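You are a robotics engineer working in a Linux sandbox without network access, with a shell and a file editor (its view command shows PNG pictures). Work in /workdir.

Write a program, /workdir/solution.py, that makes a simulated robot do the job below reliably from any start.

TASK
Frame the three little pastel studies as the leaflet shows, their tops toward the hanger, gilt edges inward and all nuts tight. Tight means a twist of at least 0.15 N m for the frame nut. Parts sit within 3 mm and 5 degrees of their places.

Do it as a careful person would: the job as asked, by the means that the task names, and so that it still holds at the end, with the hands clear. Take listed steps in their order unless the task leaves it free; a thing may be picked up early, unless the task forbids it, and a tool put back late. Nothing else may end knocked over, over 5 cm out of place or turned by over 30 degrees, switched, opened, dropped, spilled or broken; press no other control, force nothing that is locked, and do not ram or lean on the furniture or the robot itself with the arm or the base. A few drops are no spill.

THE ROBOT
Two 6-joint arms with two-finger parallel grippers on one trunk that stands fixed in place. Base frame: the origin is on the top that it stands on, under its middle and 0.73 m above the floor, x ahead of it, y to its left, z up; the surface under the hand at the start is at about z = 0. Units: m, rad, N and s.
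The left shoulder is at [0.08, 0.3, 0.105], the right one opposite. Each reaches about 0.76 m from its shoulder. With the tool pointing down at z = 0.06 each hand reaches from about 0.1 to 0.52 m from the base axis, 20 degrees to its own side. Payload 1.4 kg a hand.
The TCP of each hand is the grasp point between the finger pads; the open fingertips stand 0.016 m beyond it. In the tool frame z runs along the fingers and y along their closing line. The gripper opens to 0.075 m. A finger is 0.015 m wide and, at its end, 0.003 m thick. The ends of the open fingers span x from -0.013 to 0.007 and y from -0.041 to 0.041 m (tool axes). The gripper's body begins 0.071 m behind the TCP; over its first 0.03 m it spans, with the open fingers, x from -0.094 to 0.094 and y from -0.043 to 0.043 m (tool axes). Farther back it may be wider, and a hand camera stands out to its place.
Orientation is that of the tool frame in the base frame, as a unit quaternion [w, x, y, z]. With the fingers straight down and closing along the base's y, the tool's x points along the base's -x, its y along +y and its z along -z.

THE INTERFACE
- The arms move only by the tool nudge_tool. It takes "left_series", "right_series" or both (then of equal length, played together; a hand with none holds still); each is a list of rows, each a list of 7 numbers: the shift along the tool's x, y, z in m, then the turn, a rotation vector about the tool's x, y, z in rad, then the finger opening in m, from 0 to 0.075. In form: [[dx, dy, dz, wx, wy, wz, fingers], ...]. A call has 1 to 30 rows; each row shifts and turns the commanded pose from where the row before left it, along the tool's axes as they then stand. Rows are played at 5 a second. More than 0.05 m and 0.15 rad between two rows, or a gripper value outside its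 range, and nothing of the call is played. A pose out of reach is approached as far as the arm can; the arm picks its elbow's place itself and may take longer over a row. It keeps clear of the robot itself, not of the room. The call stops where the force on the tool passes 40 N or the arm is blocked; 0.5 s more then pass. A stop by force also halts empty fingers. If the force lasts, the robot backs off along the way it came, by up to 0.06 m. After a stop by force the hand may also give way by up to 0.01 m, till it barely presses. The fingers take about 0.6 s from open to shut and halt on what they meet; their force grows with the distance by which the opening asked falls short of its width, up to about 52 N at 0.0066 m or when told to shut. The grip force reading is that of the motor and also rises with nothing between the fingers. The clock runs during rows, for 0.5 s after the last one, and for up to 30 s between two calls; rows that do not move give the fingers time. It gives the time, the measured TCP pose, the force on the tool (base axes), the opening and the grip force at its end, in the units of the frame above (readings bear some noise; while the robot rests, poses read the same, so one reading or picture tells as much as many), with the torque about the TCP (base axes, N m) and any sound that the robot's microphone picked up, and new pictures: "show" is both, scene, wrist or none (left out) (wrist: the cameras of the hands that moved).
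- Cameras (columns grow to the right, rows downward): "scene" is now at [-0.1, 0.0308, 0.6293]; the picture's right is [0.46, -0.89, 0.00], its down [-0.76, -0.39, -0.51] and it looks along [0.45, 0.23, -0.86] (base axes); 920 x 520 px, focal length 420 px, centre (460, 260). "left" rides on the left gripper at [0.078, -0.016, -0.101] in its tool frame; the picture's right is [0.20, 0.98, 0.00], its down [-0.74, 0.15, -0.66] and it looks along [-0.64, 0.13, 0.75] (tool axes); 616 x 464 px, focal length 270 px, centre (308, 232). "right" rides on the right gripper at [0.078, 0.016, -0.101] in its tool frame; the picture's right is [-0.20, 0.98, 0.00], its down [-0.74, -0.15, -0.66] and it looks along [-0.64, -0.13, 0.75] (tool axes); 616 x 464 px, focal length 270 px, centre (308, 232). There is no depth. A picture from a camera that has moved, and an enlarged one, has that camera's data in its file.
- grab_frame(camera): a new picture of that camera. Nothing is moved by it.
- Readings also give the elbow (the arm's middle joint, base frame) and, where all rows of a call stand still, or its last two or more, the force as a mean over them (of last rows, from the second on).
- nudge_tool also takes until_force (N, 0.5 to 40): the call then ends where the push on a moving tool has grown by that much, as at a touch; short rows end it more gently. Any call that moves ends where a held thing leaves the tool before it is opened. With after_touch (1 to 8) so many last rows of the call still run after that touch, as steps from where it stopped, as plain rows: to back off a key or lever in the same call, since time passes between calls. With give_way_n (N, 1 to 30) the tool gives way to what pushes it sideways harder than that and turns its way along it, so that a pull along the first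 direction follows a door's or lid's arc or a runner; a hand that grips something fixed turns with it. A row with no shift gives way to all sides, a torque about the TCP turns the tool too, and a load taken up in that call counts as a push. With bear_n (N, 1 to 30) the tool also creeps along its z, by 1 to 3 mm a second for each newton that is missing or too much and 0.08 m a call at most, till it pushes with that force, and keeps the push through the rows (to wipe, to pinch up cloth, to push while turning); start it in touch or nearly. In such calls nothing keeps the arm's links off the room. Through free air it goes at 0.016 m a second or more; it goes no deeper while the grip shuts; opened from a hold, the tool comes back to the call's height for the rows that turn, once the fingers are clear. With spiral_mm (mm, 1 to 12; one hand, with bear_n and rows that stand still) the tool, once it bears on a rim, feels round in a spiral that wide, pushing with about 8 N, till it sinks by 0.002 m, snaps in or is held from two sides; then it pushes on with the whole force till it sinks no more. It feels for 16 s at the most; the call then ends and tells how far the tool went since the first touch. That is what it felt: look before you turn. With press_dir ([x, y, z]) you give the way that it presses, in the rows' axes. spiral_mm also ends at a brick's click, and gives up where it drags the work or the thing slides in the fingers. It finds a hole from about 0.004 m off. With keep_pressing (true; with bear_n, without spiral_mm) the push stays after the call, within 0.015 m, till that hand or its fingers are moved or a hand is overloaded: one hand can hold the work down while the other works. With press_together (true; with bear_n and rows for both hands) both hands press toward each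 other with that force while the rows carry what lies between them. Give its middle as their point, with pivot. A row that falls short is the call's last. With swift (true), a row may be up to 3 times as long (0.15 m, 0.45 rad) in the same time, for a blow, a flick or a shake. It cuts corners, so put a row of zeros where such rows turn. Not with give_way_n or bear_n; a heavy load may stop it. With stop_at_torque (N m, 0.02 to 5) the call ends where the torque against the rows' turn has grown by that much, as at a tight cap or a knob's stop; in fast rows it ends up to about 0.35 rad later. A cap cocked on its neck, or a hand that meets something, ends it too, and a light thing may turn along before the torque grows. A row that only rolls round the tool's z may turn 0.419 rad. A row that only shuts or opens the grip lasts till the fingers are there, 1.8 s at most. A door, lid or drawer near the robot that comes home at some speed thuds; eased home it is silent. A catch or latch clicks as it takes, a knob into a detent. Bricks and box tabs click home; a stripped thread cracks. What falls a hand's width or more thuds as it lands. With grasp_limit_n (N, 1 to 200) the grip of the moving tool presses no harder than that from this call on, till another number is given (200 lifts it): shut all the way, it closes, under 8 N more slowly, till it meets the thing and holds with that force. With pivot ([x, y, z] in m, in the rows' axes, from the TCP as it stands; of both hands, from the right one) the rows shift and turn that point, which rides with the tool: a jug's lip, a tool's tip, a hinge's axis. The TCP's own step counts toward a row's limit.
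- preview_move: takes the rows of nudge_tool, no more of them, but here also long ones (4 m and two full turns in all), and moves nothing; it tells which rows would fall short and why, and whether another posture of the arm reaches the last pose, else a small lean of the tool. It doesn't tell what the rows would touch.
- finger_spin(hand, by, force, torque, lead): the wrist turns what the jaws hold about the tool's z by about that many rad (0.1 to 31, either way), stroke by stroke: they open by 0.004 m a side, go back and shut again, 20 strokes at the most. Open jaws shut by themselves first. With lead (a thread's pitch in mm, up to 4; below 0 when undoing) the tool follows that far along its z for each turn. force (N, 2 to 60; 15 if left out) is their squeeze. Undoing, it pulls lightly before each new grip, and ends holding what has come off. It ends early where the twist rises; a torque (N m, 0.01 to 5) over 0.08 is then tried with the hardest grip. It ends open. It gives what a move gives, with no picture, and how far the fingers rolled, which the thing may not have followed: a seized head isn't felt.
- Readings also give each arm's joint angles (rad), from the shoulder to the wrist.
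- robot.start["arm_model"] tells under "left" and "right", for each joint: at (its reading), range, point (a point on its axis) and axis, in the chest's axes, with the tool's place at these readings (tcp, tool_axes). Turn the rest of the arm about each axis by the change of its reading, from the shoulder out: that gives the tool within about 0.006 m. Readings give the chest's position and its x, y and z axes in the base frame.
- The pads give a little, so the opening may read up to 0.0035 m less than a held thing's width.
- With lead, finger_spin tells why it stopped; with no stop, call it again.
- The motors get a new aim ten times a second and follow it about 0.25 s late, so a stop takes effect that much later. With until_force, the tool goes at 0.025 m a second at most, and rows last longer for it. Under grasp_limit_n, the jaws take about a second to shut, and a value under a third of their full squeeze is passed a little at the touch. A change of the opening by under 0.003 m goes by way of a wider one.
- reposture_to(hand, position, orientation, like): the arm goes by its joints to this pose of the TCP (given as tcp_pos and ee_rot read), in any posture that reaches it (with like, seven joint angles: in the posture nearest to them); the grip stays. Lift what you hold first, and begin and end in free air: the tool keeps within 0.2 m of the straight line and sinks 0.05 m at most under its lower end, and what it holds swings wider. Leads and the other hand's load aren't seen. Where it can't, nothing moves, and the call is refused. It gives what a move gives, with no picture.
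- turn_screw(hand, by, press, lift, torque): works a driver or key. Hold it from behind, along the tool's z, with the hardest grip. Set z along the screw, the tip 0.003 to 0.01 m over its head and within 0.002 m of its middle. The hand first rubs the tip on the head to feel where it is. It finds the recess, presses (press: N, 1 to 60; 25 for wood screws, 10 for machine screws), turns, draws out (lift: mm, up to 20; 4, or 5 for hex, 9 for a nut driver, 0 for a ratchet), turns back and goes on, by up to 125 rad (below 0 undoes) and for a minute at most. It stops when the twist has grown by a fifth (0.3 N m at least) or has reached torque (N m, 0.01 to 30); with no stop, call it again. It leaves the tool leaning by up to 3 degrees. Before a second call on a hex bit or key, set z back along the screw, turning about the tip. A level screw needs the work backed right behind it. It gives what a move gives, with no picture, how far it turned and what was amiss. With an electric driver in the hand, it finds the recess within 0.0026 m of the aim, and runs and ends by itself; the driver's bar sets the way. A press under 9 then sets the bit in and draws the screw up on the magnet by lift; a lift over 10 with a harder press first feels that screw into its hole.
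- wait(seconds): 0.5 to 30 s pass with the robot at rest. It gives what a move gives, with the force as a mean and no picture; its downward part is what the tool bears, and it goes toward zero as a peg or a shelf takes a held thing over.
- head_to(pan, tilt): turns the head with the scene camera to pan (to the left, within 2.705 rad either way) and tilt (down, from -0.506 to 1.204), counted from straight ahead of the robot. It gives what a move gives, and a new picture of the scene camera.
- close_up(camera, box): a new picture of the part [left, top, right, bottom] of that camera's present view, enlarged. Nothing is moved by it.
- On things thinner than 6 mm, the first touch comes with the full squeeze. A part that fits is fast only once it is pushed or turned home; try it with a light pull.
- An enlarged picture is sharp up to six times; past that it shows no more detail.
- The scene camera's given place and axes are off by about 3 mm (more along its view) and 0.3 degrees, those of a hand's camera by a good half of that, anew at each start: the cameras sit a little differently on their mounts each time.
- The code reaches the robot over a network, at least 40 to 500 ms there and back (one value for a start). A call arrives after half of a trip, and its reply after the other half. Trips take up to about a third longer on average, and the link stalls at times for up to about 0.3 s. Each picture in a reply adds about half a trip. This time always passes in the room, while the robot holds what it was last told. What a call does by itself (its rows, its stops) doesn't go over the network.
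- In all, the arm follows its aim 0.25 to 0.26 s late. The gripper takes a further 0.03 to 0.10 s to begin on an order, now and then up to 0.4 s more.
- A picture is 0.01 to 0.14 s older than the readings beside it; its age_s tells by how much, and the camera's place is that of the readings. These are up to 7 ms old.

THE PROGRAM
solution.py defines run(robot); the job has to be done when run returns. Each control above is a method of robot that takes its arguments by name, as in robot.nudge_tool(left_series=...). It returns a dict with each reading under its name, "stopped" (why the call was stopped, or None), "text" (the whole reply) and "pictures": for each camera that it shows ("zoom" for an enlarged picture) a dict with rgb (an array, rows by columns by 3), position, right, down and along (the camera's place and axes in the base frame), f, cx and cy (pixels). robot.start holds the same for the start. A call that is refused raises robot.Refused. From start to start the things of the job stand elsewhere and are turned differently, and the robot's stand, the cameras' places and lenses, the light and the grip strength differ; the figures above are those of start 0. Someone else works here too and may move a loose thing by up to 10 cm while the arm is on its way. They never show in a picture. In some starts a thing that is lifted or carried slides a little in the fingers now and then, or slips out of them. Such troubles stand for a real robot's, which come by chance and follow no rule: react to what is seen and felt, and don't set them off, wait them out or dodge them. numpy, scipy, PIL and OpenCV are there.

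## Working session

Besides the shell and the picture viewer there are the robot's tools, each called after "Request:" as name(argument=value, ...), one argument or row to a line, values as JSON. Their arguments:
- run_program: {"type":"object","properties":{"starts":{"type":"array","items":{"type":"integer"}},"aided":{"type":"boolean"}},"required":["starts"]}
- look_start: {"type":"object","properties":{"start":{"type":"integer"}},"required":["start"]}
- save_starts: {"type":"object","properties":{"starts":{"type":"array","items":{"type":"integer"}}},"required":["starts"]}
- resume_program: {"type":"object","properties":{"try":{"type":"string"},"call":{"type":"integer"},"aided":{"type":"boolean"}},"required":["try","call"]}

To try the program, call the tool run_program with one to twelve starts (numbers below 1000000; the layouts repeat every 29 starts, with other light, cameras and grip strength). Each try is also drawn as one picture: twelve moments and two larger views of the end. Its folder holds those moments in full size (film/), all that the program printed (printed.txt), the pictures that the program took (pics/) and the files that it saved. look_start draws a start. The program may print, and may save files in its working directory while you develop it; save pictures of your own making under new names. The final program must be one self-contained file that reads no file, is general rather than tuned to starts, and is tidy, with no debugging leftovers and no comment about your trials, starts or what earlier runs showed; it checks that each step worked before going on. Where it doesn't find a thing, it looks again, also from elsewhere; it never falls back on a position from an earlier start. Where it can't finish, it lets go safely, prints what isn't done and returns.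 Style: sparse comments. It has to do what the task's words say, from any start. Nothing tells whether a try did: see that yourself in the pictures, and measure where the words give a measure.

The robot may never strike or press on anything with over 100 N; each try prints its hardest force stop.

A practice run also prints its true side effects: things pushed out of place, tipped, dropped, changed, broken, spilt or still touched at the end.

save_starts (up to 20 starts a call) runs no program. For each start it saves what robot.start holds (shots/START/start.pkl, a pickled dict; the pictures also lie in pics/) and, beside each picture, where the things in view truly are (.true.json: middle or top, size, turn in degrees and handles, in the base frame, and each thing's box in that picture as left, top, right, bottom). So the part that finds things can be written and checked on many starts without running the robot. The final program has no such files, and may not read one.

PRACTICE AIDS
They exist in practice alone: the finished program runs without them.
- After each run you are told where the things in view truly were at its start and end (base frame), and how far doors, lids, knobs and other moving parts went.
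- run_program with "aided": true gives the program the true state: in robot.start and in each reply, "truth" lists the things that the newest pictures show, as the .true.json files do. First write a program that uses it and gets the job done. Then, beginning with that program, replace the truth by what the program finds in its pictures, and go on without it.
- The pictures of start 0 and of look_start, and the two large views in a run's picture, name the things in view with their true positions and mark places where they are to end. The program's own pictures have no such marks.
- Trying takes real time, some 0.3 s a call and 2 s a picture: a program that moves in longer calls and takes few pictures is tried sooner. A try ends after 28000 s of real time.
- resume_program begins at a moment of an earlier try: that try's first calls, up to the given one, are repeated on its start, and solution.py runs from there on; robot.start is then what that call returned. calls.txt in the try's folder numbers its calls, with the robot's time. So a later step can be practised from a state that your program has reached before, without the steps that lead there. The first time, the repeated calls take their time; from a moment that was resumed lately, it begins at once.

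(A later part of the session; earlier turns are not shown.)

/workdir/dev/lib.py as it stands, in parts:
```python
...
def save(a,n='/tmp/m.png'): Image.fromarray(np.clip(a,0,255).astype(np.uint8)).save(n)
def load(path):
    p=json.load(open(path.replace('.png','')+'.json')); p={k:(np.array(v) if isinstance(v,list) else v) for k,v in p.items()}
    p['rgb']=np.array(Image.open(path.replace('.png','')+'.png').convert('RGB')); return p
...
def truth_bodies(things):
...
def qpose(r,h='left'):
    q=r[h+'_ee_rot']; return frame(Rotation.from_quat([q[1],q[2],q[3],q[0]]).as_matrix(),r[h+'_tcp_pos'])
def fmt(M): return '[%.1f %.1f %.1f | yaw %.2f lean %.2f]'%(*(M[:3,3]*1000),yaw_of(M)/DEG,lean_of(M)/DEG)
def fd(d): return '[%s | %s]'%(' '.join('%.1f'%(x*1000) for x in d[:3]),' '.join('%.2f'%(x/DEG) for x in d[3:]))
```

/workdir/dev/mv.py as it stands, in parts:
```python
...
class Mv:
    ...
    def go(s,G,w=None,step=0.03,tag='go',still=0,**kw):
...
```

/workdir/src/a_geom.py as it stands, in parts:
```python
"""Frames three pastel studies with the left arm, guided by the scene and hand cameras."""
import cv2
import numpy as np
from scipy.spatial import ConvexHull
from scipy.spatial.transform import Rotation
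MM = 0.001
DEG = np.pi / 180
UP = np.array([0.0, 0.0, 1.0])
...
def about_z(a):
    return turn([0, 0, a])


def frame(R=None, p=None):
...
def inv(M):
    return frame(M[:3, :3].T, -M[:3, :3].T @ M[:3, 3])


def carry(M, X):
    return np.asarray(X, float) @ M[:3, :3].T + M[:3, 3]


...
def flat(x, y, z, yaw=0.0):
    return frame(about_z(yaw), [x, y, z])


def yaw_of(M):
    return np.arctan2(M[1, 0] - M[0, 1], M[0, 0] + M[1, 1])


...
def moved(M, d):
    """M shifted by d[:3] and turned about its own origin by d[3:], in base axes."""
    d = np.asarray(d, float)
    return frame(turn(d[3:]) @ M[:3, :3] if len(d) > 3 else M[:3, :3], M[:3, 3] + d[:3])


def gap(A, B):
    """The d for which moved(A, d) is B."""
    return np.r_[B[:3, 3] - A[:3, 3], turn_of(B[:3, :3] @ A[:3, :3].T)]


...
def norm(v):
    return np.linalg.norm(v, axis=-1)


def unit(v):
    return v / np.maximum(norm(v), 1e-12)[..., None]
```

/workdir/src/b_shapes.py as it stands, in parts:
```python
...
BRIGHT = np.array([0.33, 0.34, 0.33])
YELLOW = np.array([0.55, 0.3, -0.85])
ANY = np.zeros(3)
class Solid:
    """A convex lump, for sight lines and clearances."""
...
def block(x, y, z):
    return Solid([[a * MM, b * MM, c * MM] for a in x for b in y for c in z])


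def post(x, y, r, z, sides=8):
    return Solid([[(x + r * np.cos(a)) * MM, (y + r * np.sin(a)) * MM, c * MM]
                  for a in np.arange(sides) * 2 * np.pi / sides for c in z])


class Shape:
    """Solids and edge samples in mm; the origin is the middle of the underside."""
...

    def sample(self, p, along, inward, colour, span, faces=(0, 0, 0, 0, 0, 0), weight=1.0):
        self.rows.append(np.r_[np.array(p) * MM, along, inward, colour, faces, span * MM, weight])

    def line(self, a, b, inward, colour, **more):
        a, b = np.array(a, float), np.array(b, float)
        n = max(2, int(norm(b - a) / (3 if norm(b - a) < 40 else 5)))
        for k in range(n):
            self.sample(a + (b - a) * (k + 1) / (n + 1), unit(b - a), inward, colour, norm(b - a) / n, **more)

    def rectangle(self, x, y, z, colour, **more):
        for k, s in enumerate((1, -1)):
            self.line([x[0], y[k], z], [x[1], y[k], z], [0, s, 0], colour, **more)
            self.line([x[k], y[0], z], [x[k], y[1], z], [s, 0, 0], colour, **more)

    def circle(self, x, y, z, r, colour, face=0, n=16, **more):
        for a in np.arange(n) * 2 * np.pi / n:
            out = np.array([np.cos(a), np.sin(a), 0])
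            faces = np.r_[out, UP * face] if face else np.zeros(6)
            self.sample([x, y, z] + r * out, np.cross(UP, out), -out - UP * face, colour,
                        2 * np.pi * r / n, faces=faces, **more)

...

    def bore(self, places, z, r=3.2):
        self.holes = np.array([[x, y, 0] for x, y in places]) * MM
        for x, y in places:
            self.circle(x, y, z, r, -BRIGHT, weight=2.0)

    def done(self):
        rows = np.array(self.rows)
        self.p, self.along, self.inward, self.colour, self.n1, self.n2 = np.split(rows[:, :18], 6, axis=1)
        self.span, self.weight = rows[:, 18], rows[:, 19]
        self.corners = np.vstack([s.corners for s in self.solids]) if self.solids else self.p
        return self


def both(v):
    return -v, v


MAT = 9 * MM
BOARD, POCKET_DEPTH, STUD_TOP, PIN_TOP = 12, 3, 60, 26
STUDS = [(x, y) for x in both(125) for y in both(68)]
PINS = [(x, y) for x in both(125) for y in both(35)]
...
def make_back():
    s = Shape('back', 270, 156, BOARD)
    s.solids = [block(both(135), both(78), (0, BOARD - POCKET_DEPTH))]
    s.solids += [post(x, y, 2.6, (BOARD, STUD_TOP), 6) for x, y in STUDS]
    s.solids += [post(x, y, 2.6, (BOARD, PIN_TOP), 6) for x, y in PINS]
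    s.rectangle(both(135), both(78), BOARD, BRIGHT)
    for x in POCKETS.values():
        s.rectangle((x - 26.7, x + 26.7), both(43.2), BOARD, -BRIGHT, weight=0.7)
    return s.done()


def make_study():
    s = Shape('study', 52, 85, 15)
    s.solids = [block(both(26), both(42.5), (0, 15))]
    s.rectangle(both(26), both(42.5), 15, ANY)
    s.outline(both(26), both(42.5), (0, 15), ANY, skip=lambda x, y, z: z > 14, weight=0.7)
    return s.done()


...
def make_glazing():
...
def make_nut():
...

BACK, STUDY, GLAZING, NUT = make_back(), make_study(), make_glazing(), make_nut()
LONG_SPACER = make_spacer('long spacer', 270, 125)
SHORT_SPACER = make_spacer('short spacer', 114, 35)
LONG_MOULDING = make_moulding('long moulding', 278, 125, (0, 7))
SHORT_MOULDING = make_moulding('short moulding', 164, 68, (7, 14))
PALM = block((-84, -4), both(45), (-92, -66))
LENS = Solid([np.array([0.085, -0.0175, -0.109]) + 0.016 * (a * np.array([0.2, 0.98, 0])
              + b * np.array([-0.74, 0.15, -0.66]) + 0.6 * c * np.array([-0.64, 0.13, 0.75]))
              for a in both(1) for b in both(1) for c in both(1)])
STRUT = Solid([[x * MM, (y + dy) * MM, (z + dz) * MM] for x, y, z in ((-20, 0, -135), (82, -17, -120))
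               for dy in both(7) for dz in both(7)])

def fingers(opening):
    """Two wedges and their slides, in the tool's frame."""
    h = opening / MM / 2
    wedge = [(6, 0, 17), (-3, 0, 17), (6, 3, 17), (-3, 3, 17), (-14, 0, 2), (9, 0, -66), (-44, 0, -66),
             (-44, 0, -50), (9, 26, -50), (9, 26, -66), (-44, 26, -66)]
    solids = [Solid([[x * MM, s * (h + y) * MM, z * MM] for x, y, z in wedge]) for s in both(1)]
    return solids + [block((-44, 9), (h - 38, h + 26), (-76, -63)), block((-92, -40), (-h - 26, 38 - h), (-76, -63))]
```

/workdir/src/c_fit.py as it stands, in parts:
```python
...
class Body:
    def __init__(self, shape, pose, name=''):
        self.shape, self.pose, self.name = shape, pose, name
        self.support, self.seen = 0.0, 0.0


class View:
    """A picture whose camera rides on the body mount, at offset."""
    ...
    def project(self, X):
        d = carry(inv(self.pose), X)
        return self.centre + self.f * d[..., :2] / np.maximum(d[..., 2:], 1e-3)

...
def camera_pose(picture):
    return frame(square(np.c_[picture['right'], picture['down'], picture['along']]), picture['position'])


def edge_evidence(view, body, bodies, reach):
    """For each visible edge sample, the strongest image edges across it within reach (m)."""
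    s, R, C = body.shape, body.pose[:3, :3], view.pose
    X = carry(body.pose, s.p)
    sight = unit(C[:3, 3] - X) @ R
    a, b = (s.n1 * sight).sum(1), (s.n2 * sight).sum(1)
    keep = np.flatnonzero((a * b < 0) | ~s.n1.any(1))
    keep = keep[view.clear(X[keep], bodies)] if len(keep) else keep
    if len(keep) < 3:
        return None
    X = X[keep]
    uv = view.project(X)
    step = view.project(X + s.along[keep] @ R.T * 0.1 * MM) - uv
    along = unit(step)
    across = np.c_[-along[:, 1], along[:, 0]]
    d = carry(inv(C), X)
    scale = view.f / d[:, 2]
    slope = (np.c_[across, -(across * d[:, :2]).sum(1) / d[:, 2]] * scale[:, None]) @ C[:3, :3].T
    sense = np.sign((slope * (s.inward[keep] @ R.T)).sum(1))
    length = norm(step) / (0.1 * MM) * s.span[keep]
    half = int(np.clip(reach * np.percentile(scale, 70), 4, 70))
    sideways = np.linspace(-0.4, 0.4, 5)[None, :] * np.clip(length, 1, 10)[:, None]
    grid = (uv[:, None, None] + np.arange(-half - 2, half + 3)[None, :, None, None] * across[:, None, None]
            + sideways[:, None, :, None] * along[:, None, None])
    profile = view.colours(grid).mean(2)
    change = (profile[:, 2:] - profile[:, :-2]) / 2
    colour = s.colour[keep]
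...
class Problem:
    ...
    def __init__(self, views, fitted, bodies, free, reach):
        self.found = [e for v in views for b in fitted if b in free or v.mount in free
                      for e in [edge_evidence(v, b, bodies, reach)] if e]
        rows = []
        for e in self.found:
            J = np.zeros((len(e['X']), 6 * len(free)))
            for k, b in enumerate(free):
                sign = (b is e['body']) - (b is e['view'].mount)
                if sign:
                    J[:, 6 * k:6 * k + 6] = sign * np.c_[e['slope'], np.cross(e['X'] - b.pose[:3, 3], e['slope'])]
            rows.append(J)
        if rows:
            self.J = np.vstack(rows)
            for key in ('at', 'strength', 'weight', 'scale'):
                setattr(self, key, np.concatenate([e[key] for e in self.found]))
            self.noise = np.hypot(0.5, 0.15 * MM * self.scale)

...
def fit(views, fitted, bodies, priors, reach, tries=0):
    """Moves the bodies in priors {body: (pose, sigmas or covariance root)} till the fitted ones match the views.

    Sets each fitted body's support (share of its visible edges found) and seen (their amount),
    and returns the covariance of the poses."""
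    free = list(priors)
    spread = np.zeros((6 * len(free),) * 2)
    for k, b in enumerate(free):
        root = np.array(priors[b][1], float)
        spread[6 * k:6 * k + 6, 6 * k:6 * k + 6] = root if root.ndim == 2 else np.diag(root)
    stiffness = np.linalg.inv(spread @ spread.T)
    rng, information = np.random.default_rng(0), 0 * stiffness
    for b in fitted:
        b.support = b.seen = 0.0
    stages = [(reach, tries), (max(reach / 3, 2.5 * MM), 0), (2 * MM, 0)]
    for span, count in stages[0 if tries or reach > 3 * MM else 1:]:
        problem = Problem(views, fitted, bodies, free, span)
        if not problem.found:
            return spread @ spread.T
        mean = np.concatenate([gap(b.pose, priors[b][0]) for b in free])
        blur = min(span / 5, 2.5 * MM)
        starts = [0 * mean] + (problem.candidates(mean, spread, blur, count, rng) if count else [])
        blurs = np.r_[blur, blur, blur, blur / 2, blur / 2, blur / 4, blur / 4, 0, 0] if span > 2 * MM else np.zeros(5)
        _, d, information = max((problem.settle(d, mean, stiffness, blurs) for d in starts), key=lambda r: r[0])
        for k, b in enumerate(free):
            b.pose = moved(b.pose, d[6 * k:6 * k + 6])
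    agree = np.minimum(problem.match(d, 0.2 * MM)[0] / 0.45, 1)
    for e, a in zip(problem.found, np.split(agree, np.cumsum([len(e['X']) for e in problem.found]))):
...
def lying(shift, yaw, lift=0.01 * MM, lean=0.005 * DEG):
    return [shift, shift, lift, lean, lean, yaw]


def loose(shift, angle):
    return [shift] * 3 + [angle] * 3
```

View /tmp/m.png

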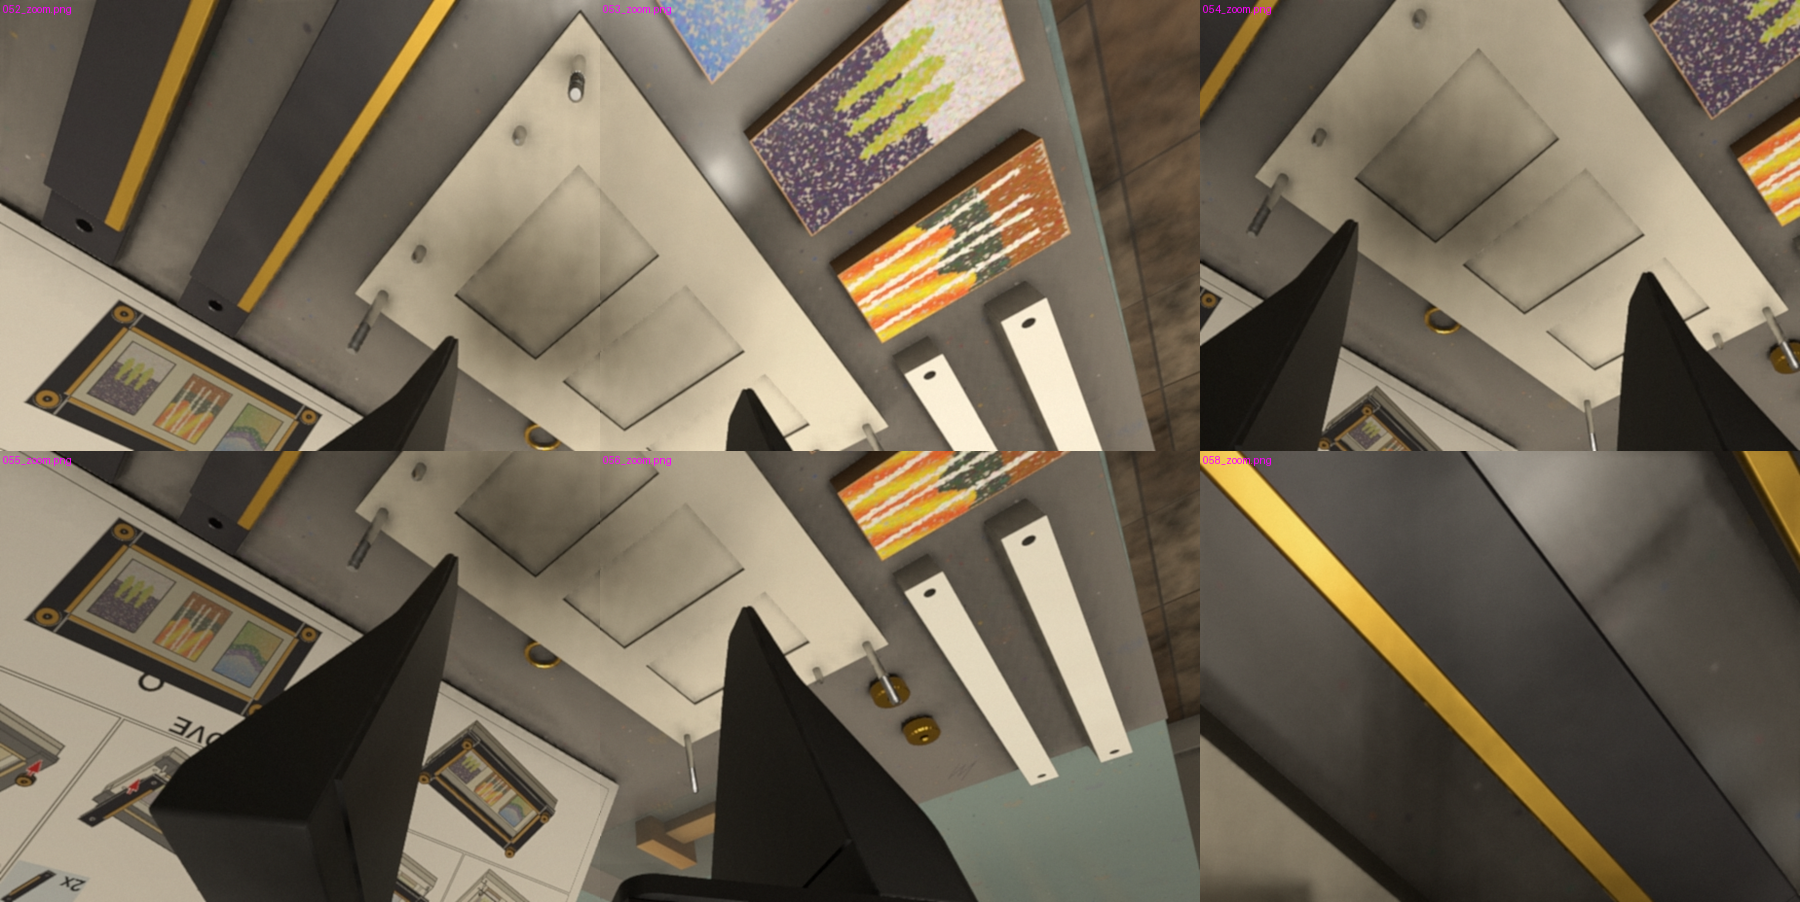

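View /workdir/runs/006_start0/film.png

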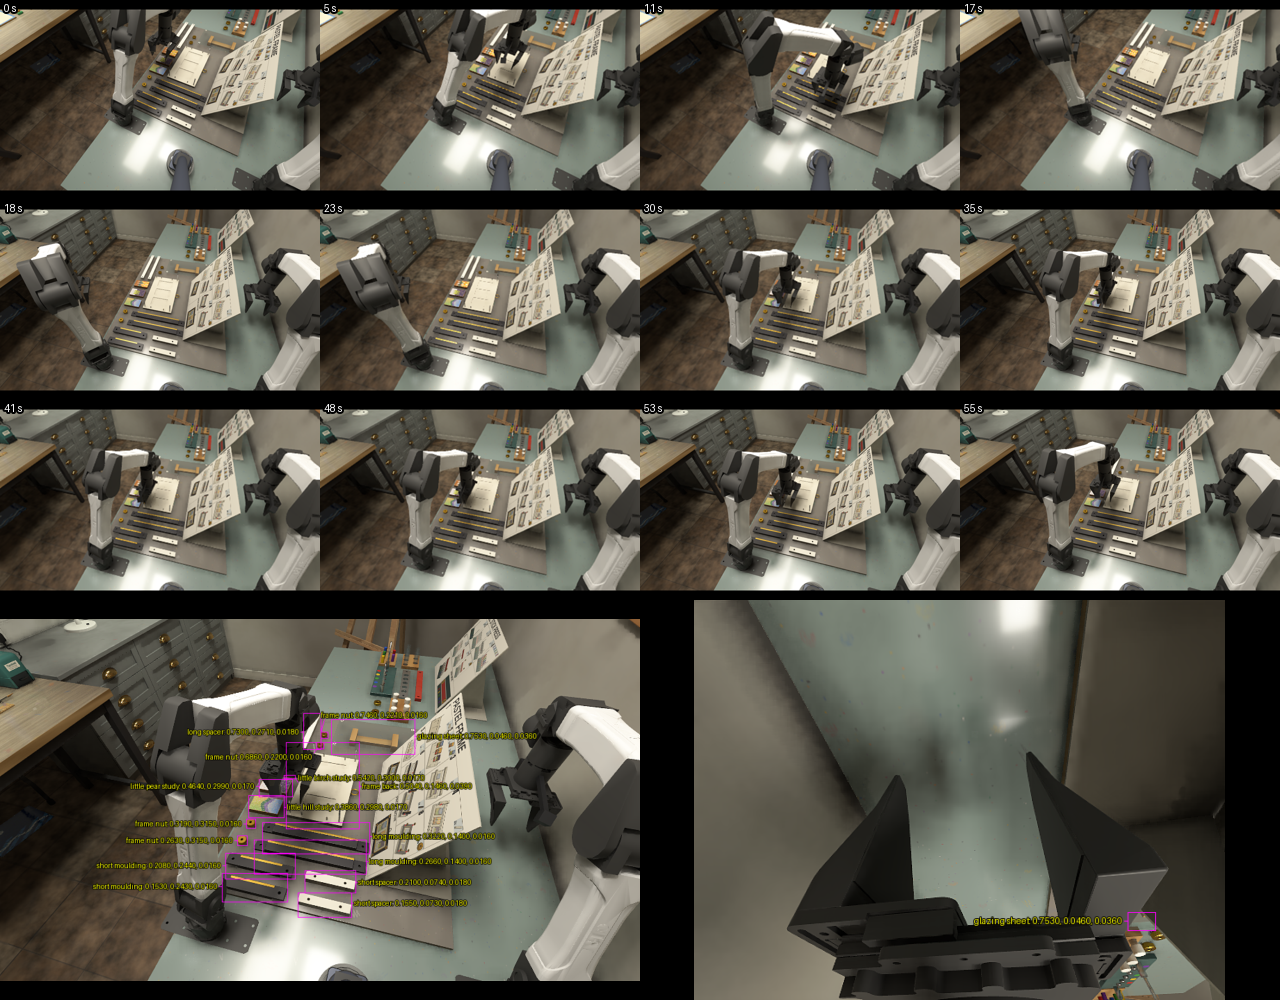

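```bash
cd /workdir; cat > src/d_arm.py <<'E'
# ---------------------------------------------------------------- the arm's geometry

JOINTS = [0, 1, 3, 4, 5, 6]


def spin(axis, a):
    """Rotations by the angles a about a coordinate axis."""
    a = np.asarray(a, float)
    i, j = (axis + 1) % 3, (axis + 2) % 3
    R = np.zeros(a.shape + (3, 3))
    R[..., axis, axis] = 1
    R[..., i, i] = R[..., j, j] = np.cos(a)
    R[..., j, i], R[..., i, j] = np.sin(a), -np.sin(a)
    return R


class Chain:
    """Closed-form kinematics, for one pose or for arrays of them."""

    def __init__(self, start):
        model = start['arm_model']['left']
        at, points = np.array(model['at'])[JOINTS], np.array(model['point'])[JOINTS]
        self.low, self.high = np.array(model['range'])[JOINTS].T
        self.foot = np.r_[points[0, :2], points[1, 2]] + start['chest position']
        self.hip = norm(points[1, :2] - points[0, :2])
        self.upper, self.fore = norm(points[2] - points[1]), norm(points[3] - points[2])
        self.bend = np.arccos((points[3, 2] - points[2, 2]) / self.fore) - at[1] - at[2]
        link = spin(2, -at[0]) @ spin(1, at[1:4].sum()) @ UP
        self.wrist = (points[4] - points[3]) @ link
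        self.hand = np.array(model['tool_axes']) @ (model['tcp'] - points[3] - self.wrist * link) * [1, 0, 1]

    def points(self, q):
        """Shoulder, elbow, wrist bend and wrist centre."""
        q = np.asarray(q, float)
        out = spin(2, -q[..., 0])[..., 0]
        slopes = (np.pi / 2 + 0 * q[..., 1], q[..., 1], q[..., 1] + q[..., 2] + self.bend, q[..., 1:4].sum(-1))
        links = [length * (np.sin(a)[..., None] * out + np.cos(a)[..., None] * UP)
                 for length, a in zip((self.hip, self.upper, self.fore, self.wrist), slopes)]
        return self.foot + np.cumsum(links, 0)

    def pose(self, q):
        q = np.asarray(q, float)
        M = np.zeros(q.shape[:-1] + (4, 4))
        R = spin(2, -q[..., 0]) @ spin(1, q[..., 1:4].sum(-1)) @ spin(0, np.pi / 2 - q[..., 4]) @ spin(2, -q[..., 5])
        M[..., :3, :3], M[..., :3, 3], M[..., 3, 3] = R, self.points(q)[3] + R @ self.hand, 1
        return M

    def joints(self, M):
        """The angles for M, and by how much the arm could still stretch (below zero: out of reach)."""
        R = M[..., :3, :3]
        centre = M[..., :3, 3] - R @ self.hand - self.foot
        swing = np.arctan2(centre[..., 1], centre[..., 0])
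        R = spin(2, -swing) @ R
        slope = np.arctan2(-R[..., 0, 2], -R[..., 2, 2]) + np.pi
        r = norm(centre[..., :2]) - self.hip - self.wrist * np.sin(slope)
        z = centre[..., 2] - self.wrist * np.cos(slope)
        far = np.hypot(r, z)
        elbow = np.arccos(np.clip((far ** 2 - self.upper ** 2 - self.fore ** 2) / (2 * self.upper * self.fore), -1, 1))
        lift = np.arctan2(r, z) - np.arctan2(self.fore * np.sin(elbow), self.upper + self.fore * np.cos(elbow))
        elbow = elbow - self.bend
        q = np.stack([-swing, lift, elbow, slope - lift - elbow, np.pi / 2 + np.arcsin(np.clip(R[..., 1, 2], -1, 1)),
                      -np.arctan2(R[..., 1, 0], R[..., 1, 1])], -1)
        return q, self.upper + self.fore - far

    def room(self, q):
        """The angle that is left to the nearest stop."""
        return np.minimum(q - self.low, self.high - q).min(-1)
E
cat > /tmp/a.py <<'E'
import sys; sys.path.insert(0,'/workdir/dev')
from lib import *
for s in (6,7,9):
    st,log=pickle.load(open(f'/workdir/runs/007_start{s}/log.pkl','rb'))
    c=Chain(st); print(c.foot,c.hip,c.upper,c.fore,c.bend,c.wrist,c.hand)
    E=[];Q=[]
    for r in log:
        if 'left_joint angles' not in r: continue
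        q=np.array(r['left_joint angles'])[JOINTS]; M=qpose(r)
        E.append(gap(c.pose(q),M)); Q.append(c.joints(c.pose(q))[0]-q)
    print(fd(np.mean(E,0)),fd(np.std(E,0)),np.abs(Q).max())
E
python3 /tmp/a.py
```

```text
[0.06   0.2999 0.1051] 0.020000999975001255 0.2640791926676542 0.252206700941906 -0.23981816844603188 0.07400230228141938 [0.0439 0.     0.1663]
[-0.1 0.1 -0.1 | 0.01 0.02 0.01] [0.2 0.2 0.2 | 0.05 0.08 0.07] 8.881784197001252e-16
[0.0599 0.2999 0.105 ] 0.020000999975001255 0.2640755195015244 0.2522504112979798 -0.23999672786170279 0.07398250409954527 [0.044  0.     0.1663]
[0.1 0.0 0.1 | 0.01 -0.01 -0.01] [0.2 0.3 0.3 | 0.05 0.08 0.06] 8.881784197001252e-16
[0.0599 0.2999 0.105 ] 0.020000249998437525 0.26403236544029973 0.25220678024192766 -0.2402508895099389 0.07400109138819151 [ 0.044  -0.      0.1663]
[0.1 0.2 0.0 | 0.02 0.00 0.01] [0.2 0.2 0.2 | 0.06 0.07 0.07] 7.771561172376096e-16
```

```bash
cd /workdir; cat > /tmp/a.py <<'E'
import sys; sys.path.insert(0,'/workdir/dev')
from lib import *
from scipy.optimize import least_squares
# leaflet corners from the head picture of start 7
p=load('/workdir/runs/007_start7/pics/003_scene')
im=cv2.resize(p['rgb'][120:400,480:700],None,fx=4,fy=4,interpolation=cv2.INTER_CUBIC); save(im)
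E
python3 /tmp/a.py
```

```text
(no output)
```

View /tmp/m.png

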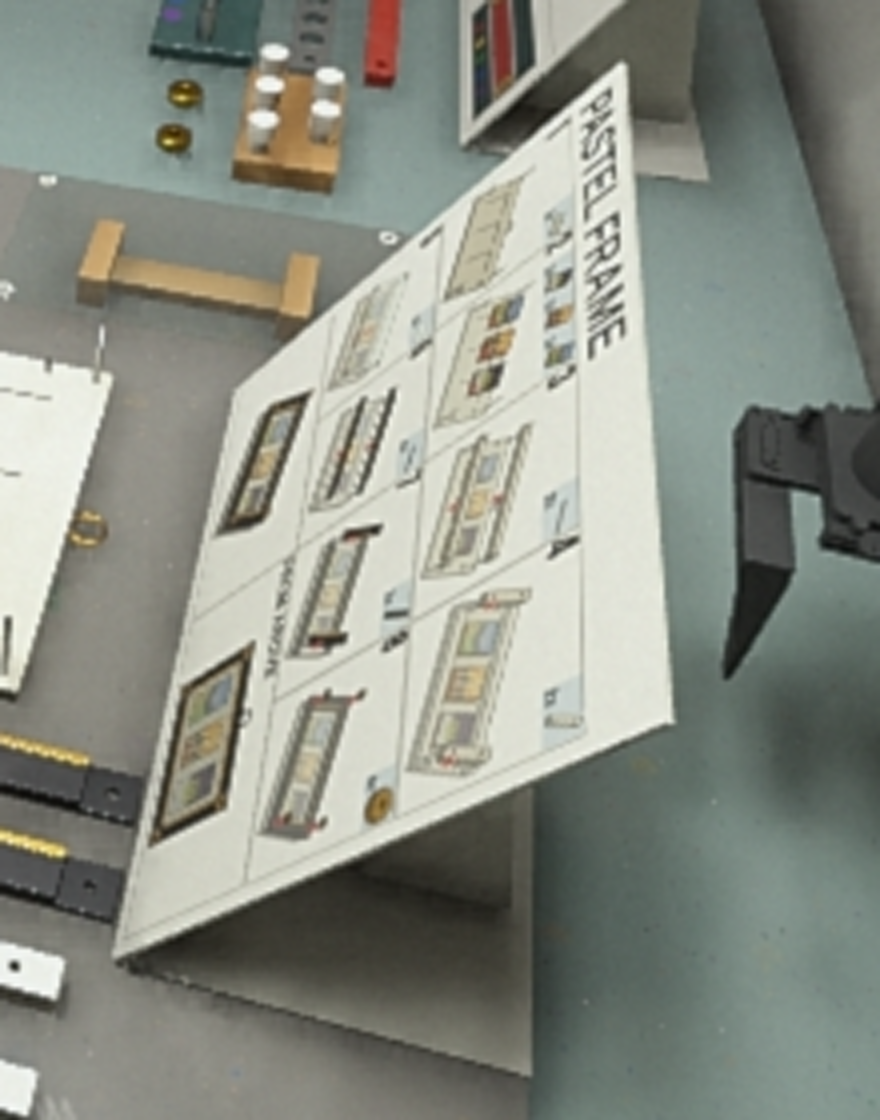

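```bash
cd /workdir; cat > /tmp/a.py <<'E'
import sys; sys.path.insert(0,'/workdir/dev')
from lib import *
from scipy.optimize import least_squares
p=load('/workdir/runs/007_start7/pics/003_scene')
t=json.load(open('/workdir/shots/7/pics/000_scene.true.json'))['things']; B=truth_bodies(t)
cam=Body(None,camera_pose(p)); v=View(p,cam)
fit([v],B,B,{cam:(cam.pose.copy(),loose(4*MM,.4*DEG))},10*MM,500)
uv=(np.array([(115,957),(233,392),(625,63),(673,718)])+.5)/4-.5+[480,120]
def corners(x):
    M=flat(x[0],x[1],x[6],x[2]); w,h,a=x[3:6]
    return carry(M,[[-w/2,0,0],[w/2,0,0],[w/2,-h*np.sin(a),h*np.cos(a)],[-w/2,-h*np.sin(a),h*np.cos(a)]])
for z in (0.009,0.012,0.015):
    r=least_squares(lambda x:(v.project(corners(np.r_[x,z]))-uv).ravel(),[0.45,0,0,0.42,0.3,0.5])
    print(r.x,r.x[[2,5]]/DEG,r.fun.round(2))
for b in B: print(b.name,fmt(b.pose))
E
python3 /tmp/a.py
```

```text
[ 0.4424 -0.0067 -0.0353  0.4187  0.3031  0.5273] [-2.0251 30.212 ] [-0.27  0.    0.37  0.03 -0.27  0.07  0.18 -0.06]
[ 0.4399 -0.0066 -0.0353  0.4167  0.3016  0.5273] [-2.0251 30.212 ] [-0.27  0.    0.37  0.03 -0.27  0.07  0.18 -0.06]
[ 0.4375 -0.0064 -0.0353  0.4147  0.3002  0.5273] [-2.0251 30.212 ] [-0.27  0.    0.37  0.03 -0.27  0.07  0.18 -0.06]
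frame back [504.4 148.5 9.0 | yaw -2.00 lean 0.00]
little hill study [397.0 295.0 9.0 | yaw -2.00 lean 0.00]
little birch study [553.0 289.0 9.0 | yaw -2.00 lean 0.00]
little pear study [475.0 292.0 9.0 | yaw -2.00 lean 0.00]
long spacer [741.0 298.0 9.0 | yaw 178.00 lean 0.00]
short spacer [210.0 80.0 9.0 | yaw -92.00 lean 0.00]
long moulding [324.0 141.0 9.0 | yaw -92.00 lean 0.00]
short moulding [216.0 250.0 9.0 | yaw -92.00 lean 0.00]
long spacer [739.0 250.0 9.0 | yaw 178.00 lean 0.00]
short spacer [155.0 82.0 9.0 | yaw -92.00 lean 0.00]
long moulding [268.0 143.0 9.0 | yaw -92.00 lean 0.00]
short moulding [162.0 252.0 9.0 | yaw -92.00 lean 0.00]
glazing sheet [750.0 24.0 35.0 | yaw -92.00 lean 0.00]
frame nut [752.0 199.0 9.0 | yaw 178.00 lean 0.00]
frame nut [692.0 202.0 9.0 | yaw 178.00 lean 0.00]
frame nut [331.0 315.0 9.0 | yaw 178.00 lean 0.00]
```

```bash
cd /workdir; python3 - <<'E'
import re
s=open('src/b_shapes.py').read()
s=s.replace('''BACK, STUDY, GLAZING, NUT = make_back(), make_study(), make_glazing(), make_nut()
''','''def make_leaflet():
    """The origin is the middle of the foot; the sheet leans back toward -y."""
    s = Shape('leaflet', 420, 152, 263)
    s.solids = [Solid([[x * MM, y * MM, z * MM] for x in both(210) for y, z in ((0, 0), (-152, 0), (-152, 263))])]
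    s.line([-210, 0, 0], [210, 0, 0], [0, -0.5, 0.87], BRIGHT, weight=0.3)
    s.line([-210, -152, 263], [210, -152, 263], [0, 0.5, -0.87], BRIGHT, weight=0.3)
    for x in both(210):
        s.line([x, 0, 0], [x, -152, 263], [-np.sign(x), 0, 0], BRIGHT, weight=0.3)
    return s.done()


def make_rest():
    s = Shape('rest', 160, 70, 26)
    s.solids = [block(both(80), both(35), (0, 26))]
    s.rectangle(both(80), both(35), 26, ANY)
    return s.done()


BACK, STUDY, GLAZING, NUT = make_back(), make_study(), make_glazing(), make_nut()
LEAFLET, REST = make_leaflet(), make_rest()
''')
s=s.replace('''def fingers(opening):''','''WRIST = post(-44, 0, 36, (-200, -92))


def fingers(opening):''')
open('src/b_shapes.py','w').write(s)
E
cat > src/e_room.py <<'E'
# ---------------------------------------------------------------- clearances

def skin(solids, step):
    """Points spread over the faces of the solids."""
    points = []
    for solid in solids:
        for a, b, c in solid.corners[ConvexHull(solid.corners).simplices]:
            n = int(max(norm(b - a), norm(c - a), norm(c - b)) / step * 1.5) + 1
            points += [a + ((b - a) * i + (c - a) * j) / n for i in range(n + 1) for j in range(n + 1 - i)]
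    points = np.vstack([s.corners for s in solids] + [points])
    corners = sum(len(s.corners) for s in solids)
    first = np.unique(np.rint(points / step), axis=0, return_index=True)[1]
    return points[np.union1d(first, np.arange(corners))]


@functools.lru_cache(None)
def hand_skin(opening_mm):
    """The finger ends, and the rest of the hand."""
    wedges = skin(fingers(opening_mm * MM)[:2], 5 * MM)
    near = wedges[:, 2] > -15 * MM
    return wedges[near], np.vstack([wedges[~near][::2], skin(fingers(opening_mm * MM)[2:] + [PALM, LENS, STRUT, WRIST], 12 * MM)])


@functools.lru_cache(None)
def part_skin(shape):
    return skin(shape.solids, 8 * MM)


def spread_over(poses, X):
    """The points X as carried by each of the poses."""
    return X @ np.swapaxes(poses[..., :3, :3], -1, -2) + poses[..., None, :3, 3]


class Relief:
    """The height of everything on the table, widened by a small and by a large margin."""
    CELL, CORNER, SIZE = 2 * MM, np.array([-0.15, -0.35]), (620, 520)

    def __init__(self, bodies, foot):
        top = np.full(self.SIZE, MAT, np.float32)
        for b in bodies:
            for solid in b.shape.solids:
                self.stamp(top, b.pose, solid)
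        self.stamp(top, flat(*foot[:2], 0), post(0, 0, 42, (0, 100), 12))
        disc = lambda n: cv2.getStructuringElement(cv2.MORPH_ELLIPSE, (n, n))
        self.fine, self.wide = cv2.dilate(top, disc(3)), cv2.dilate(top, disc(9))

    def stamp(self, top, pose, solid):
        corners = carry(pose, solid.corners)
        cells = np.rint((corners[:, :2] - self.CORNER) / self.CELL).astype(np.int32)
        low, high = np.maximum(cells.min(0), 0), np.minimum(cells.max(0) + 1, self.SIZE)
        if (high <= low).any():
            return
        mask = np.zeros(high - low, np.uint8)
        cv2.fillConvexPoly(mask, cv2.convexHull(np.ascontiguousarray((cells - low)[:, ::-1], np.int32)), 1)
        x, y = np.meshgrid(*(np.arange(low[k], high[k]) * self.CELL + self.CORNER[k] for k in (0, 1)), indexing='ij')
        height = np.full(mask.shape, corners[:, 2].max())
        for n, d in zip(solid.planes[:, :3] @ pose[:3, :3].T, solid.planes[:, 3]):
            if n[2] > 0.3:
                height = np.minimum(height, (n @ pose[:3, 3] - d - n[0] * x - n[1] * y) / n[2])
        area = top[low[0]:high[0], low[1]:high[1]]
        np.maximum(area, height * mask, out=area, casting='unsafe')

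    def above(self, X, wide=True):
        """How far the lowest of the points X (last but one axis) is over the relief."""
        cells = np.clip(((X[..., :2] - self.CORNER) / self.CELL + 0.5).astype(int), 0, np.array(self.SIZE) - 1)
        return (X[..., 2] - (self.wide if wide else self.fine)[cells[..., 0], cells[..., 1]]).min(-1)

    def hand(self, poses, opening):
        """The clearances of the finger ends and of the rest of the hand."""
        tips, rest = hand_skin(int(round(opening / MM)))
        return self.above(spread_over(poses, tips), False), self.above(spread_over(poses, rest))
E
sed -i 's/^import cv2$/import functools\n\nimport cv2/' src/a_geom.py
cat > dev/t_glz.py <<'E'
from lib import *
st=pickle.load(open('/workdir/shots/0/start.pkl','rb')); ch=Chain(st)
t=json.load(open('/workdir/shots/0/pics/000_scene.true.json'))['things']; B=truth_bodies(t)
for b in B: b.pose[:3,:3]=about_z(round(yaw_of(b.pose)/(np.pi/2))*np.pi/2)
back=B[0]; G=[b for b in B if b.shape is GLAZING][0]
leaf=Body(LEAFLET,back.pose@flat(-0.056,-0.157,0))
keep=[b for b in B if b.shape in (LONG_MOULDING,SHORT_MOULDING,NUT)]+[leaf]
print([len(x) for x in hand_skin(20)])
def framed(F): return [Body(BACK,F)]+[Body(LONG_SPACER,F@flat(0,y,0.012)) for y in both(0.068)]+[Body(SHORT_SPACER,F@flat(x,0,0.012,np.pi/2)) for x in both(0.125)]
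Gp=flat(*G.pose[:3,3],np.pi/2)   # near long edge is +y
def grasp(u,psi,flip):
    z=np.array([np.sin(psi),-np.cos(psi),0]); y=UP*flip
    return frame(np.c_[np.cross(y,z),y,z],[u,0.078-0.008,0.0015])
def tilt(M,t):
    ax=unit(np.cross(UP,M[:3,2])); return moved(M,np.r_[0,0,0,ax*t])
gs=[(u,psi,f) for u in np.arange(-0.06,0.091,0.03) for psi in np.arange(-40,41,10)*DEG for f in both(1)]
ts=np.arange(15,46,5)*DEG
picks=np.array([[tilt(Gp@grasp(*g),t) for t in ts] for g in gs])
q,s=ch.joints(picks); okp=(ch.room(q)>5*DEG)&(s>0.01)
base=Relief(keep,ch.foot)
okp&=base.hand(picks,0.014)[1]>0.004
print('pick ok',[(round(g[0],2),round(g[1]/DEG),g[2],int(ts[o.argmax()]/DEG+.5)) for g,o in zip(gs,okp) if o.any()])
res=[]
for yaw in range(0,121,15):
  for x in np.arange(0.42,0.58,0.02):
    for y in np.arange(0.12,0.27,0.03):
        F=flat(x,y,MAT,yaw*DEG)
        if base.above(carry(F,part_skin(BACK)))<-1e-3: continue
        if carry(F,BACK.corners)[:,1].max()>0.35: continue
        places=np.array([F@flat(0,0,0.056)@frame(spin(0,6*DEG))@grasp(*g) for g in gs])
        q,s=ch.joints(places); ok=(ch.room(q)>6*DEG)&(s>0.01)&okp.any(1)
        if not ok.any(): continue
        R=Relief(keep+framed(F),ch.foot)
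        best=None
        for i in np.flatnonzero(ok):
            if R.hand(places[i],0.014)[1]<0.002: continue
            o=okp[i]&(R.hand(picks[i],0.014)[1]>0.004)
            if o.any():
                c=(int(ts[o.argmax()]/DEG+.5),abs(gs[i][0]),round(gs[i][0],2),round(gs[i][1]/DEG),gs[i][2],round(ch.room(q[i])/DEG))
                if best is None or c<best: best=c
        if best: print(yaw,round(x,2),round(y,2),best[:1]+best[2:])
E
cd dev; time python3 t_glz.py
```

```text
[146, 886]
pick ok [(np.float64(-0.03), -40, -1, 20), (np.float64(-0.03), -40, 1, 35), (np.float64(-0.03), -30, -1, 20), (np.float64(0.0), -40, -1, 20), (np.float64(0.0), -40, 1, 20), (np.float64(0.0), -30, -1, 20), (np.float64(0.0), -30, 1, 20), (np.float64(0.0), -20, -1, 20), (np.float64(0.0), -10, -1, 40), (np.float64(0.03), -40, -1, 20), (np.float64(0.03), -40, 1, 20), (np.float64(0.03), -30, -1, 20), (np.float64(0.03), -30, 1, 20), (np.float64(0.03), -20, -1, 20), (np.float64(0.03), -20, 1, 20), (np.float64(0.03), -10, -1, 20), (np.float64(0.03), -10, 1, 25), (np.float64(0.03), 0, -1, 25), (np.float64(0.03), 10, -1, 40), (np.float64(0.06), -40, -1, 30), (np.float64(0.06), -40, 1, 20), (np.float64(0.06), -30, -1, 20), (np.float64(0.06), -30, 1, 20), (np.float64(0.06), -20, -1, 20), (np.float64(0.06), -20, 1, 20), (np.float64(0.06), -10, -1, 20), (np.float64(0.06), -10, 1, 20), (np.float64(0.06), 0, -1, 20), (np.float64(0.06), 0, 1, 20), (np.float64(0.06), 10, -1, 20), (np.float64(0.06), 10, 1, 20), (np.float64(0.06), 20, -1, 20), (np.float64(0.09), -40, -1, 20), (np.float64(0.09), -40, 1, 20), (np.float64(0.09), -30, -1, 20), (np.float64(0.09), -30, 1, 20), (np.float64(0.09), -20, -1, 20), (np.float64(0.09), -20, 1, 20), (np.float64(0.09), -10, -1, 20), (np.float64(0.09), -10, 1, 20), (np.float64(0.09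), 0, -1, 20), (np.float64(0.09), 0, 1, 20), (np.float64(0.09), 10, -1, 20), (np.float64(0.09), 10, 1, 20), (np.float64(0.09), 20, -1, 20), (np.float64(0.09), 20, 1, 20), (np.float64(0.09), 30, 1, 20)]
15 0.5 0.18 (20, np.float64(0.09), 30, 1, 18)
15 0.5 0.21 (25, np.float64(0.09), 20, 1, 10)
15 0.52 0.18 (40, np.float64(0.03), 10, -1, 9)
15 0.52 0.21 (20, np.float64(0.09), 20, 1, 10)
30 0.52 0.15 (35, np.float64(0.06), 10, 1, 18)
30 0.52 0.18 (20, np.float64(0.06), 0, 1, 8)
30 0.54 0.15 (40, np.float64(0.0), -10, -1, 9)
45 0.5 0.18 (20, np.float64(0.0), -20, -1, 9)
60 0.5 0.18 (20, np.float64(0.0), -30, -1, 15)
60 0.52 0.18 (20, np.float64(-0.03), -30, -1, 19)
60 0.54 0.18 (20, np.float64(0.09), 30, 1, 7)
75 0.46 0.18 (20, np.float64(0.03), -30, -1, 9)
75 0.48 0.18 (20, np.float64(0.0), -30, -1, 8)
75 0.5 0.18 (20, np.float64(0.0), -30, -1, 10)
75 0.52 0.18 (20, np.float64(0.0), -30, -1, 13)
75 0.54 0.18 (30, np.float64(-0.03), -30, -1, 13)
75 0.56 0.18 (40, np.float64(0.0), -30, -1, 19)
90 0.44 0.15 (20, np.float64(0.09), 30, 1, 15)
90 0.44 0.18 (20, np.float64(0.09), 30, 1, 11)
90 0.44 0.21 (30, np.float64(0.06), -40, -1, 6)
90 0.46 0.15 (25, np.float64(0.09), 20, 1, 8)
90 0.46 0.21 (30, np.float64(0.06), -40, -1, 8)
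90 0.48 0.15 (25, np.float64(0.09), 20, 1, 9)
90 0.48 0.21 (30, np.float64(0.06), -40, -1, 9)
90 0.5 0.15 (30, np.float64(0.06), 10, 1, 8)
90 0.5 0.18 (30, np.float64(0.06), -40, -1, 8)
90 0.5 0.21 (30, np.float64(0.06), -40, -1, 11)
90 0.52 0.15 (30, np.float64(0.06), -40, -1, 8)
90 0.52 0.18 (30, np.float64(0.06), -40, -1, 10)
90 0.52 0.21 (30, np.float64(0.06), -40, -1, 14)
90 0.54 0.15 (40, np.float64(-0.03), -30, -1, 6)
90 0.54 0.18 (40, np.float64(0.0), -30, -1, 6)
90 0.54 0.21 (40, np.float64(0.03), -30, -1, 8)
105 0.46 0.18 (30, np.float64(0.06), 10, 1, 18)
105 0.48 0.18 (35, np.float64(0.09), 20, 1, 14)
105 0.56 0.18 (40, np.float64(-0.03), -40, 1, 8)
120 0.5 0.18 (35, np.float64(-0.03), -40, 1, 7)
120 0.52 0.18 (35, np.float64(-0.03), -40, 1, 10)
120 0.54 0.18 (40, np.float64(-0.03), -40, 1, 12)
real	0m1.481s
user	0m1.628s
sys	0m0.052s
```

```bash
cd /workdir; python3 - <<'E'
s=open('src/b_shapes.py').read()
s=s.replace('''    def sample(self, p, along, inward, colour, span, faces=(0, 0, 0, 0, 0, 0), weight=1.0):
        self.rows.append(np.r_[np.array(p) * MM, along, inward, colour, faces, span * MM, weight])
''','''    def sample(self, p, along, inward, colour, span, faces=(0, 0, 0, 0, 0, 0), weight=1.0, flank=0.0):
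        self.rows.append(np.r_[np.array(p) * MM, along, inward, colour, faces, span * MM, weight, flank * MM])
''')
s=s.replace('''    def bore(self''','''    def rod(self, x, y, r, z, **more):
        """An upright cylinder, whose two flanks move with the viewer."""
        for flank in both(r):
            self.line([x, y, z[0]], [x, y, z[1]], [0, 0, 0], ANY, flank=flank, **more)

    def bore(self''')
s=s.replace("self.span, self.weight = rows[:, 18], rows[:, 19]","self.span, self.weight, self.flank = rows[:, 18:].T")
s=s.replace('''    s.solids += [post(x, y, 2.6, (BOARD, STUD_TOP), 6) for x, y in STUDS]
    s.solids += [post(x, y, 2.6, (BOARD, PIN_TOP), 6) for x, y in PINS]
''','''    s.solids += [post(x, y, 2.4, (BOARD, STUD_TOP), 6) for x, y in STUDS]
    s.solids += [post(x, y, 2.4, (BOARD, PIN_TOP), 6) for x, y in PINS]
    s.solids += [post(0, -90, 12, (0, 6))]
    s.circle(0, -90, 4, 12, YELLOW)
    for x, y in STUDS:
        s.rod(x, y, 2.5, (BOARD + 2, STUD_TOP - 2))
''')
open('src/b_shapes.py','w').write(s)

s=open('src/c_fit.py').read()
s=s.replace('''    def __init__(self, shape, pose, name=''):
        self.shape, self.pose, self.name = shape, pose, name
        self.support, self.seen = 0.0, 0.0
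''','''    """A thing's pose, kept relative to the parent that it rides on, if any."""

    def __init__(self, shape, pose, name=''):
        self.shape, self.local, self.parent = shape, pose, None
        self.name = name or (shape.name if shape else '')
        self.support, self.seen = 0.0, 0.0

    @property
    def pose(self):
        return self.local if self.parent is None else self.parent.pose @ self.local

    @pose.setter
    def pose(self, M):
        self.local = M if self.parent is None else inv(self.parent.pose) @ M

    def attach(self, parent):
        pose = self.pose
        self.parent = parent
        self.pose = pose

    def rides(self, other):
        return self is other or self.parent is not None and self.parent.rides(other)
''')
s=s.replace('''    a, b = (s.n1 * sight).sum(1), (s.n2 * sight).sum(1)
''','''    bulge = unit(np.cross(s.along, sight)) * s.flank[:, None]
    X, inward = X + bulge @ R.T, s.inward - unit(bulge)
    a, b = (s.n1 * sight).sum(1), (s.n2 * sight).sum(1)
''')
s=s.replace("(s.inward[keep] @ R.T)","(inward[keep] @ R.T)")
s=s.replace('''        self.found = [e for v in views for b in fitted if b in free or v.mount in free
                      for e in [edge_evidence(v, b, bodies, reach)] if e]''','''        self.found = [e for v in views for b in fitted for e in [edge_evidence(v, b, bodies, reach)] if e]''')
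s=s.replace("sign = (b is e['body']) - (b is e['view'].mount)","sign = e['body'].rides(b) - e['view'].mount.rides(b)")
s=s.replace('''    """Moves the bodies in priors {body: (pose, sigmas or covariance root)} till the fitted ones match the views.
''','''    """Moves the bodies in priors {body: covariance}, parents first, till the fitted ones match the views.
''')
s=s.replace('''    spread = np.zeros((6 * len(free),) * 2)
    for k, b in enumerate(free):
        root = np.array(priors[b][1], float)
        spread[6 * k:6 * k + 6, 6 * k:6 * k + 6] = root if root.ndim == 2 else np.diag(root)
''','''    expected = [b.local for b in free]
    spread = np.linalg.cholesky(block_diag(*priors.values()))
''')
s=s.replace("mean = np.concatenate([gap(b.pose, priors[b][0]) for b in free])","mean = np.concatenate([gap(b.pose, b.pose @ inv(b.local) @ M) for b, M in zip(free, expected)])")
s=s.replace('''    return [shift, shift, lift, lean, lean, yaw]''','''    return np.diag([shift, shift, lift, lean, lean, yaw]) ** 2''')
s=s.replace('''    return [shift] * 3 + [angle] * 3''','''    return np.diag([shift] * 3 + [angle] * 3) ** 2


def in_axes(M, cov):
    """A covariance given in the axes of M, in base axes."""
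    R = block_diag(M[:3, :3], M[:3, :3])
    return R @ cov @ R.T''')
open('src/c_fit.py','w').write(s)
s=open('src/a_geom.py').read()
s=s.replace("from scipy.spatial import ConvexHull","from scipy.linalg import block_diag\nfrom scipy.spatial import ConvexHull")
open('src/a_geom.py','w').write(s)
E
cat > solution.py <<'E'
import sys; sys.path.insert(0,'/workdir/dev')
from lib import *
import mv
def run(robot):
    m=mv.Mv(robot); ch=Chain(robot.start)
    q=np.array(robot.start['left_joint angles'])[JOINTS]; q[0]=-0.5
    m.go(ch.pose(q)); q[0]=-1.0; m.go(ch.pose(q))
    r=robot.head_to(pan=0.25,tilt=0.85); p=r['pictures']['scene']; log=[p]
    v=View(p,Body(None,camera_pose(p)))
    for x in ((0.08,0.38),(0.36,0.64),(0.6,0.9)):
        uv=v.project(np.array([[a,b,0.02] for a in x for b in (-0.1,0.42)]))
        lo,hi=uv.min(0),uv.max(0); c=(lo+hi)/2; w=max(hi[0]-lo[0],(hi[1]-lo[1])*920/520)/2; h=w*520/920
        c=np.clip(c,[w,h],[920-w,520-h])
        log.append(robot.close_up(camera='scene',box=[int(c[0]-w),int(c[1]-h),int(c[0]+w),int(c[1]+h)])['pictures']['zoom'])
    pickle.dump((robot.start,log),open('log.pkl','wb'))
E
```

```text
(no output)
```

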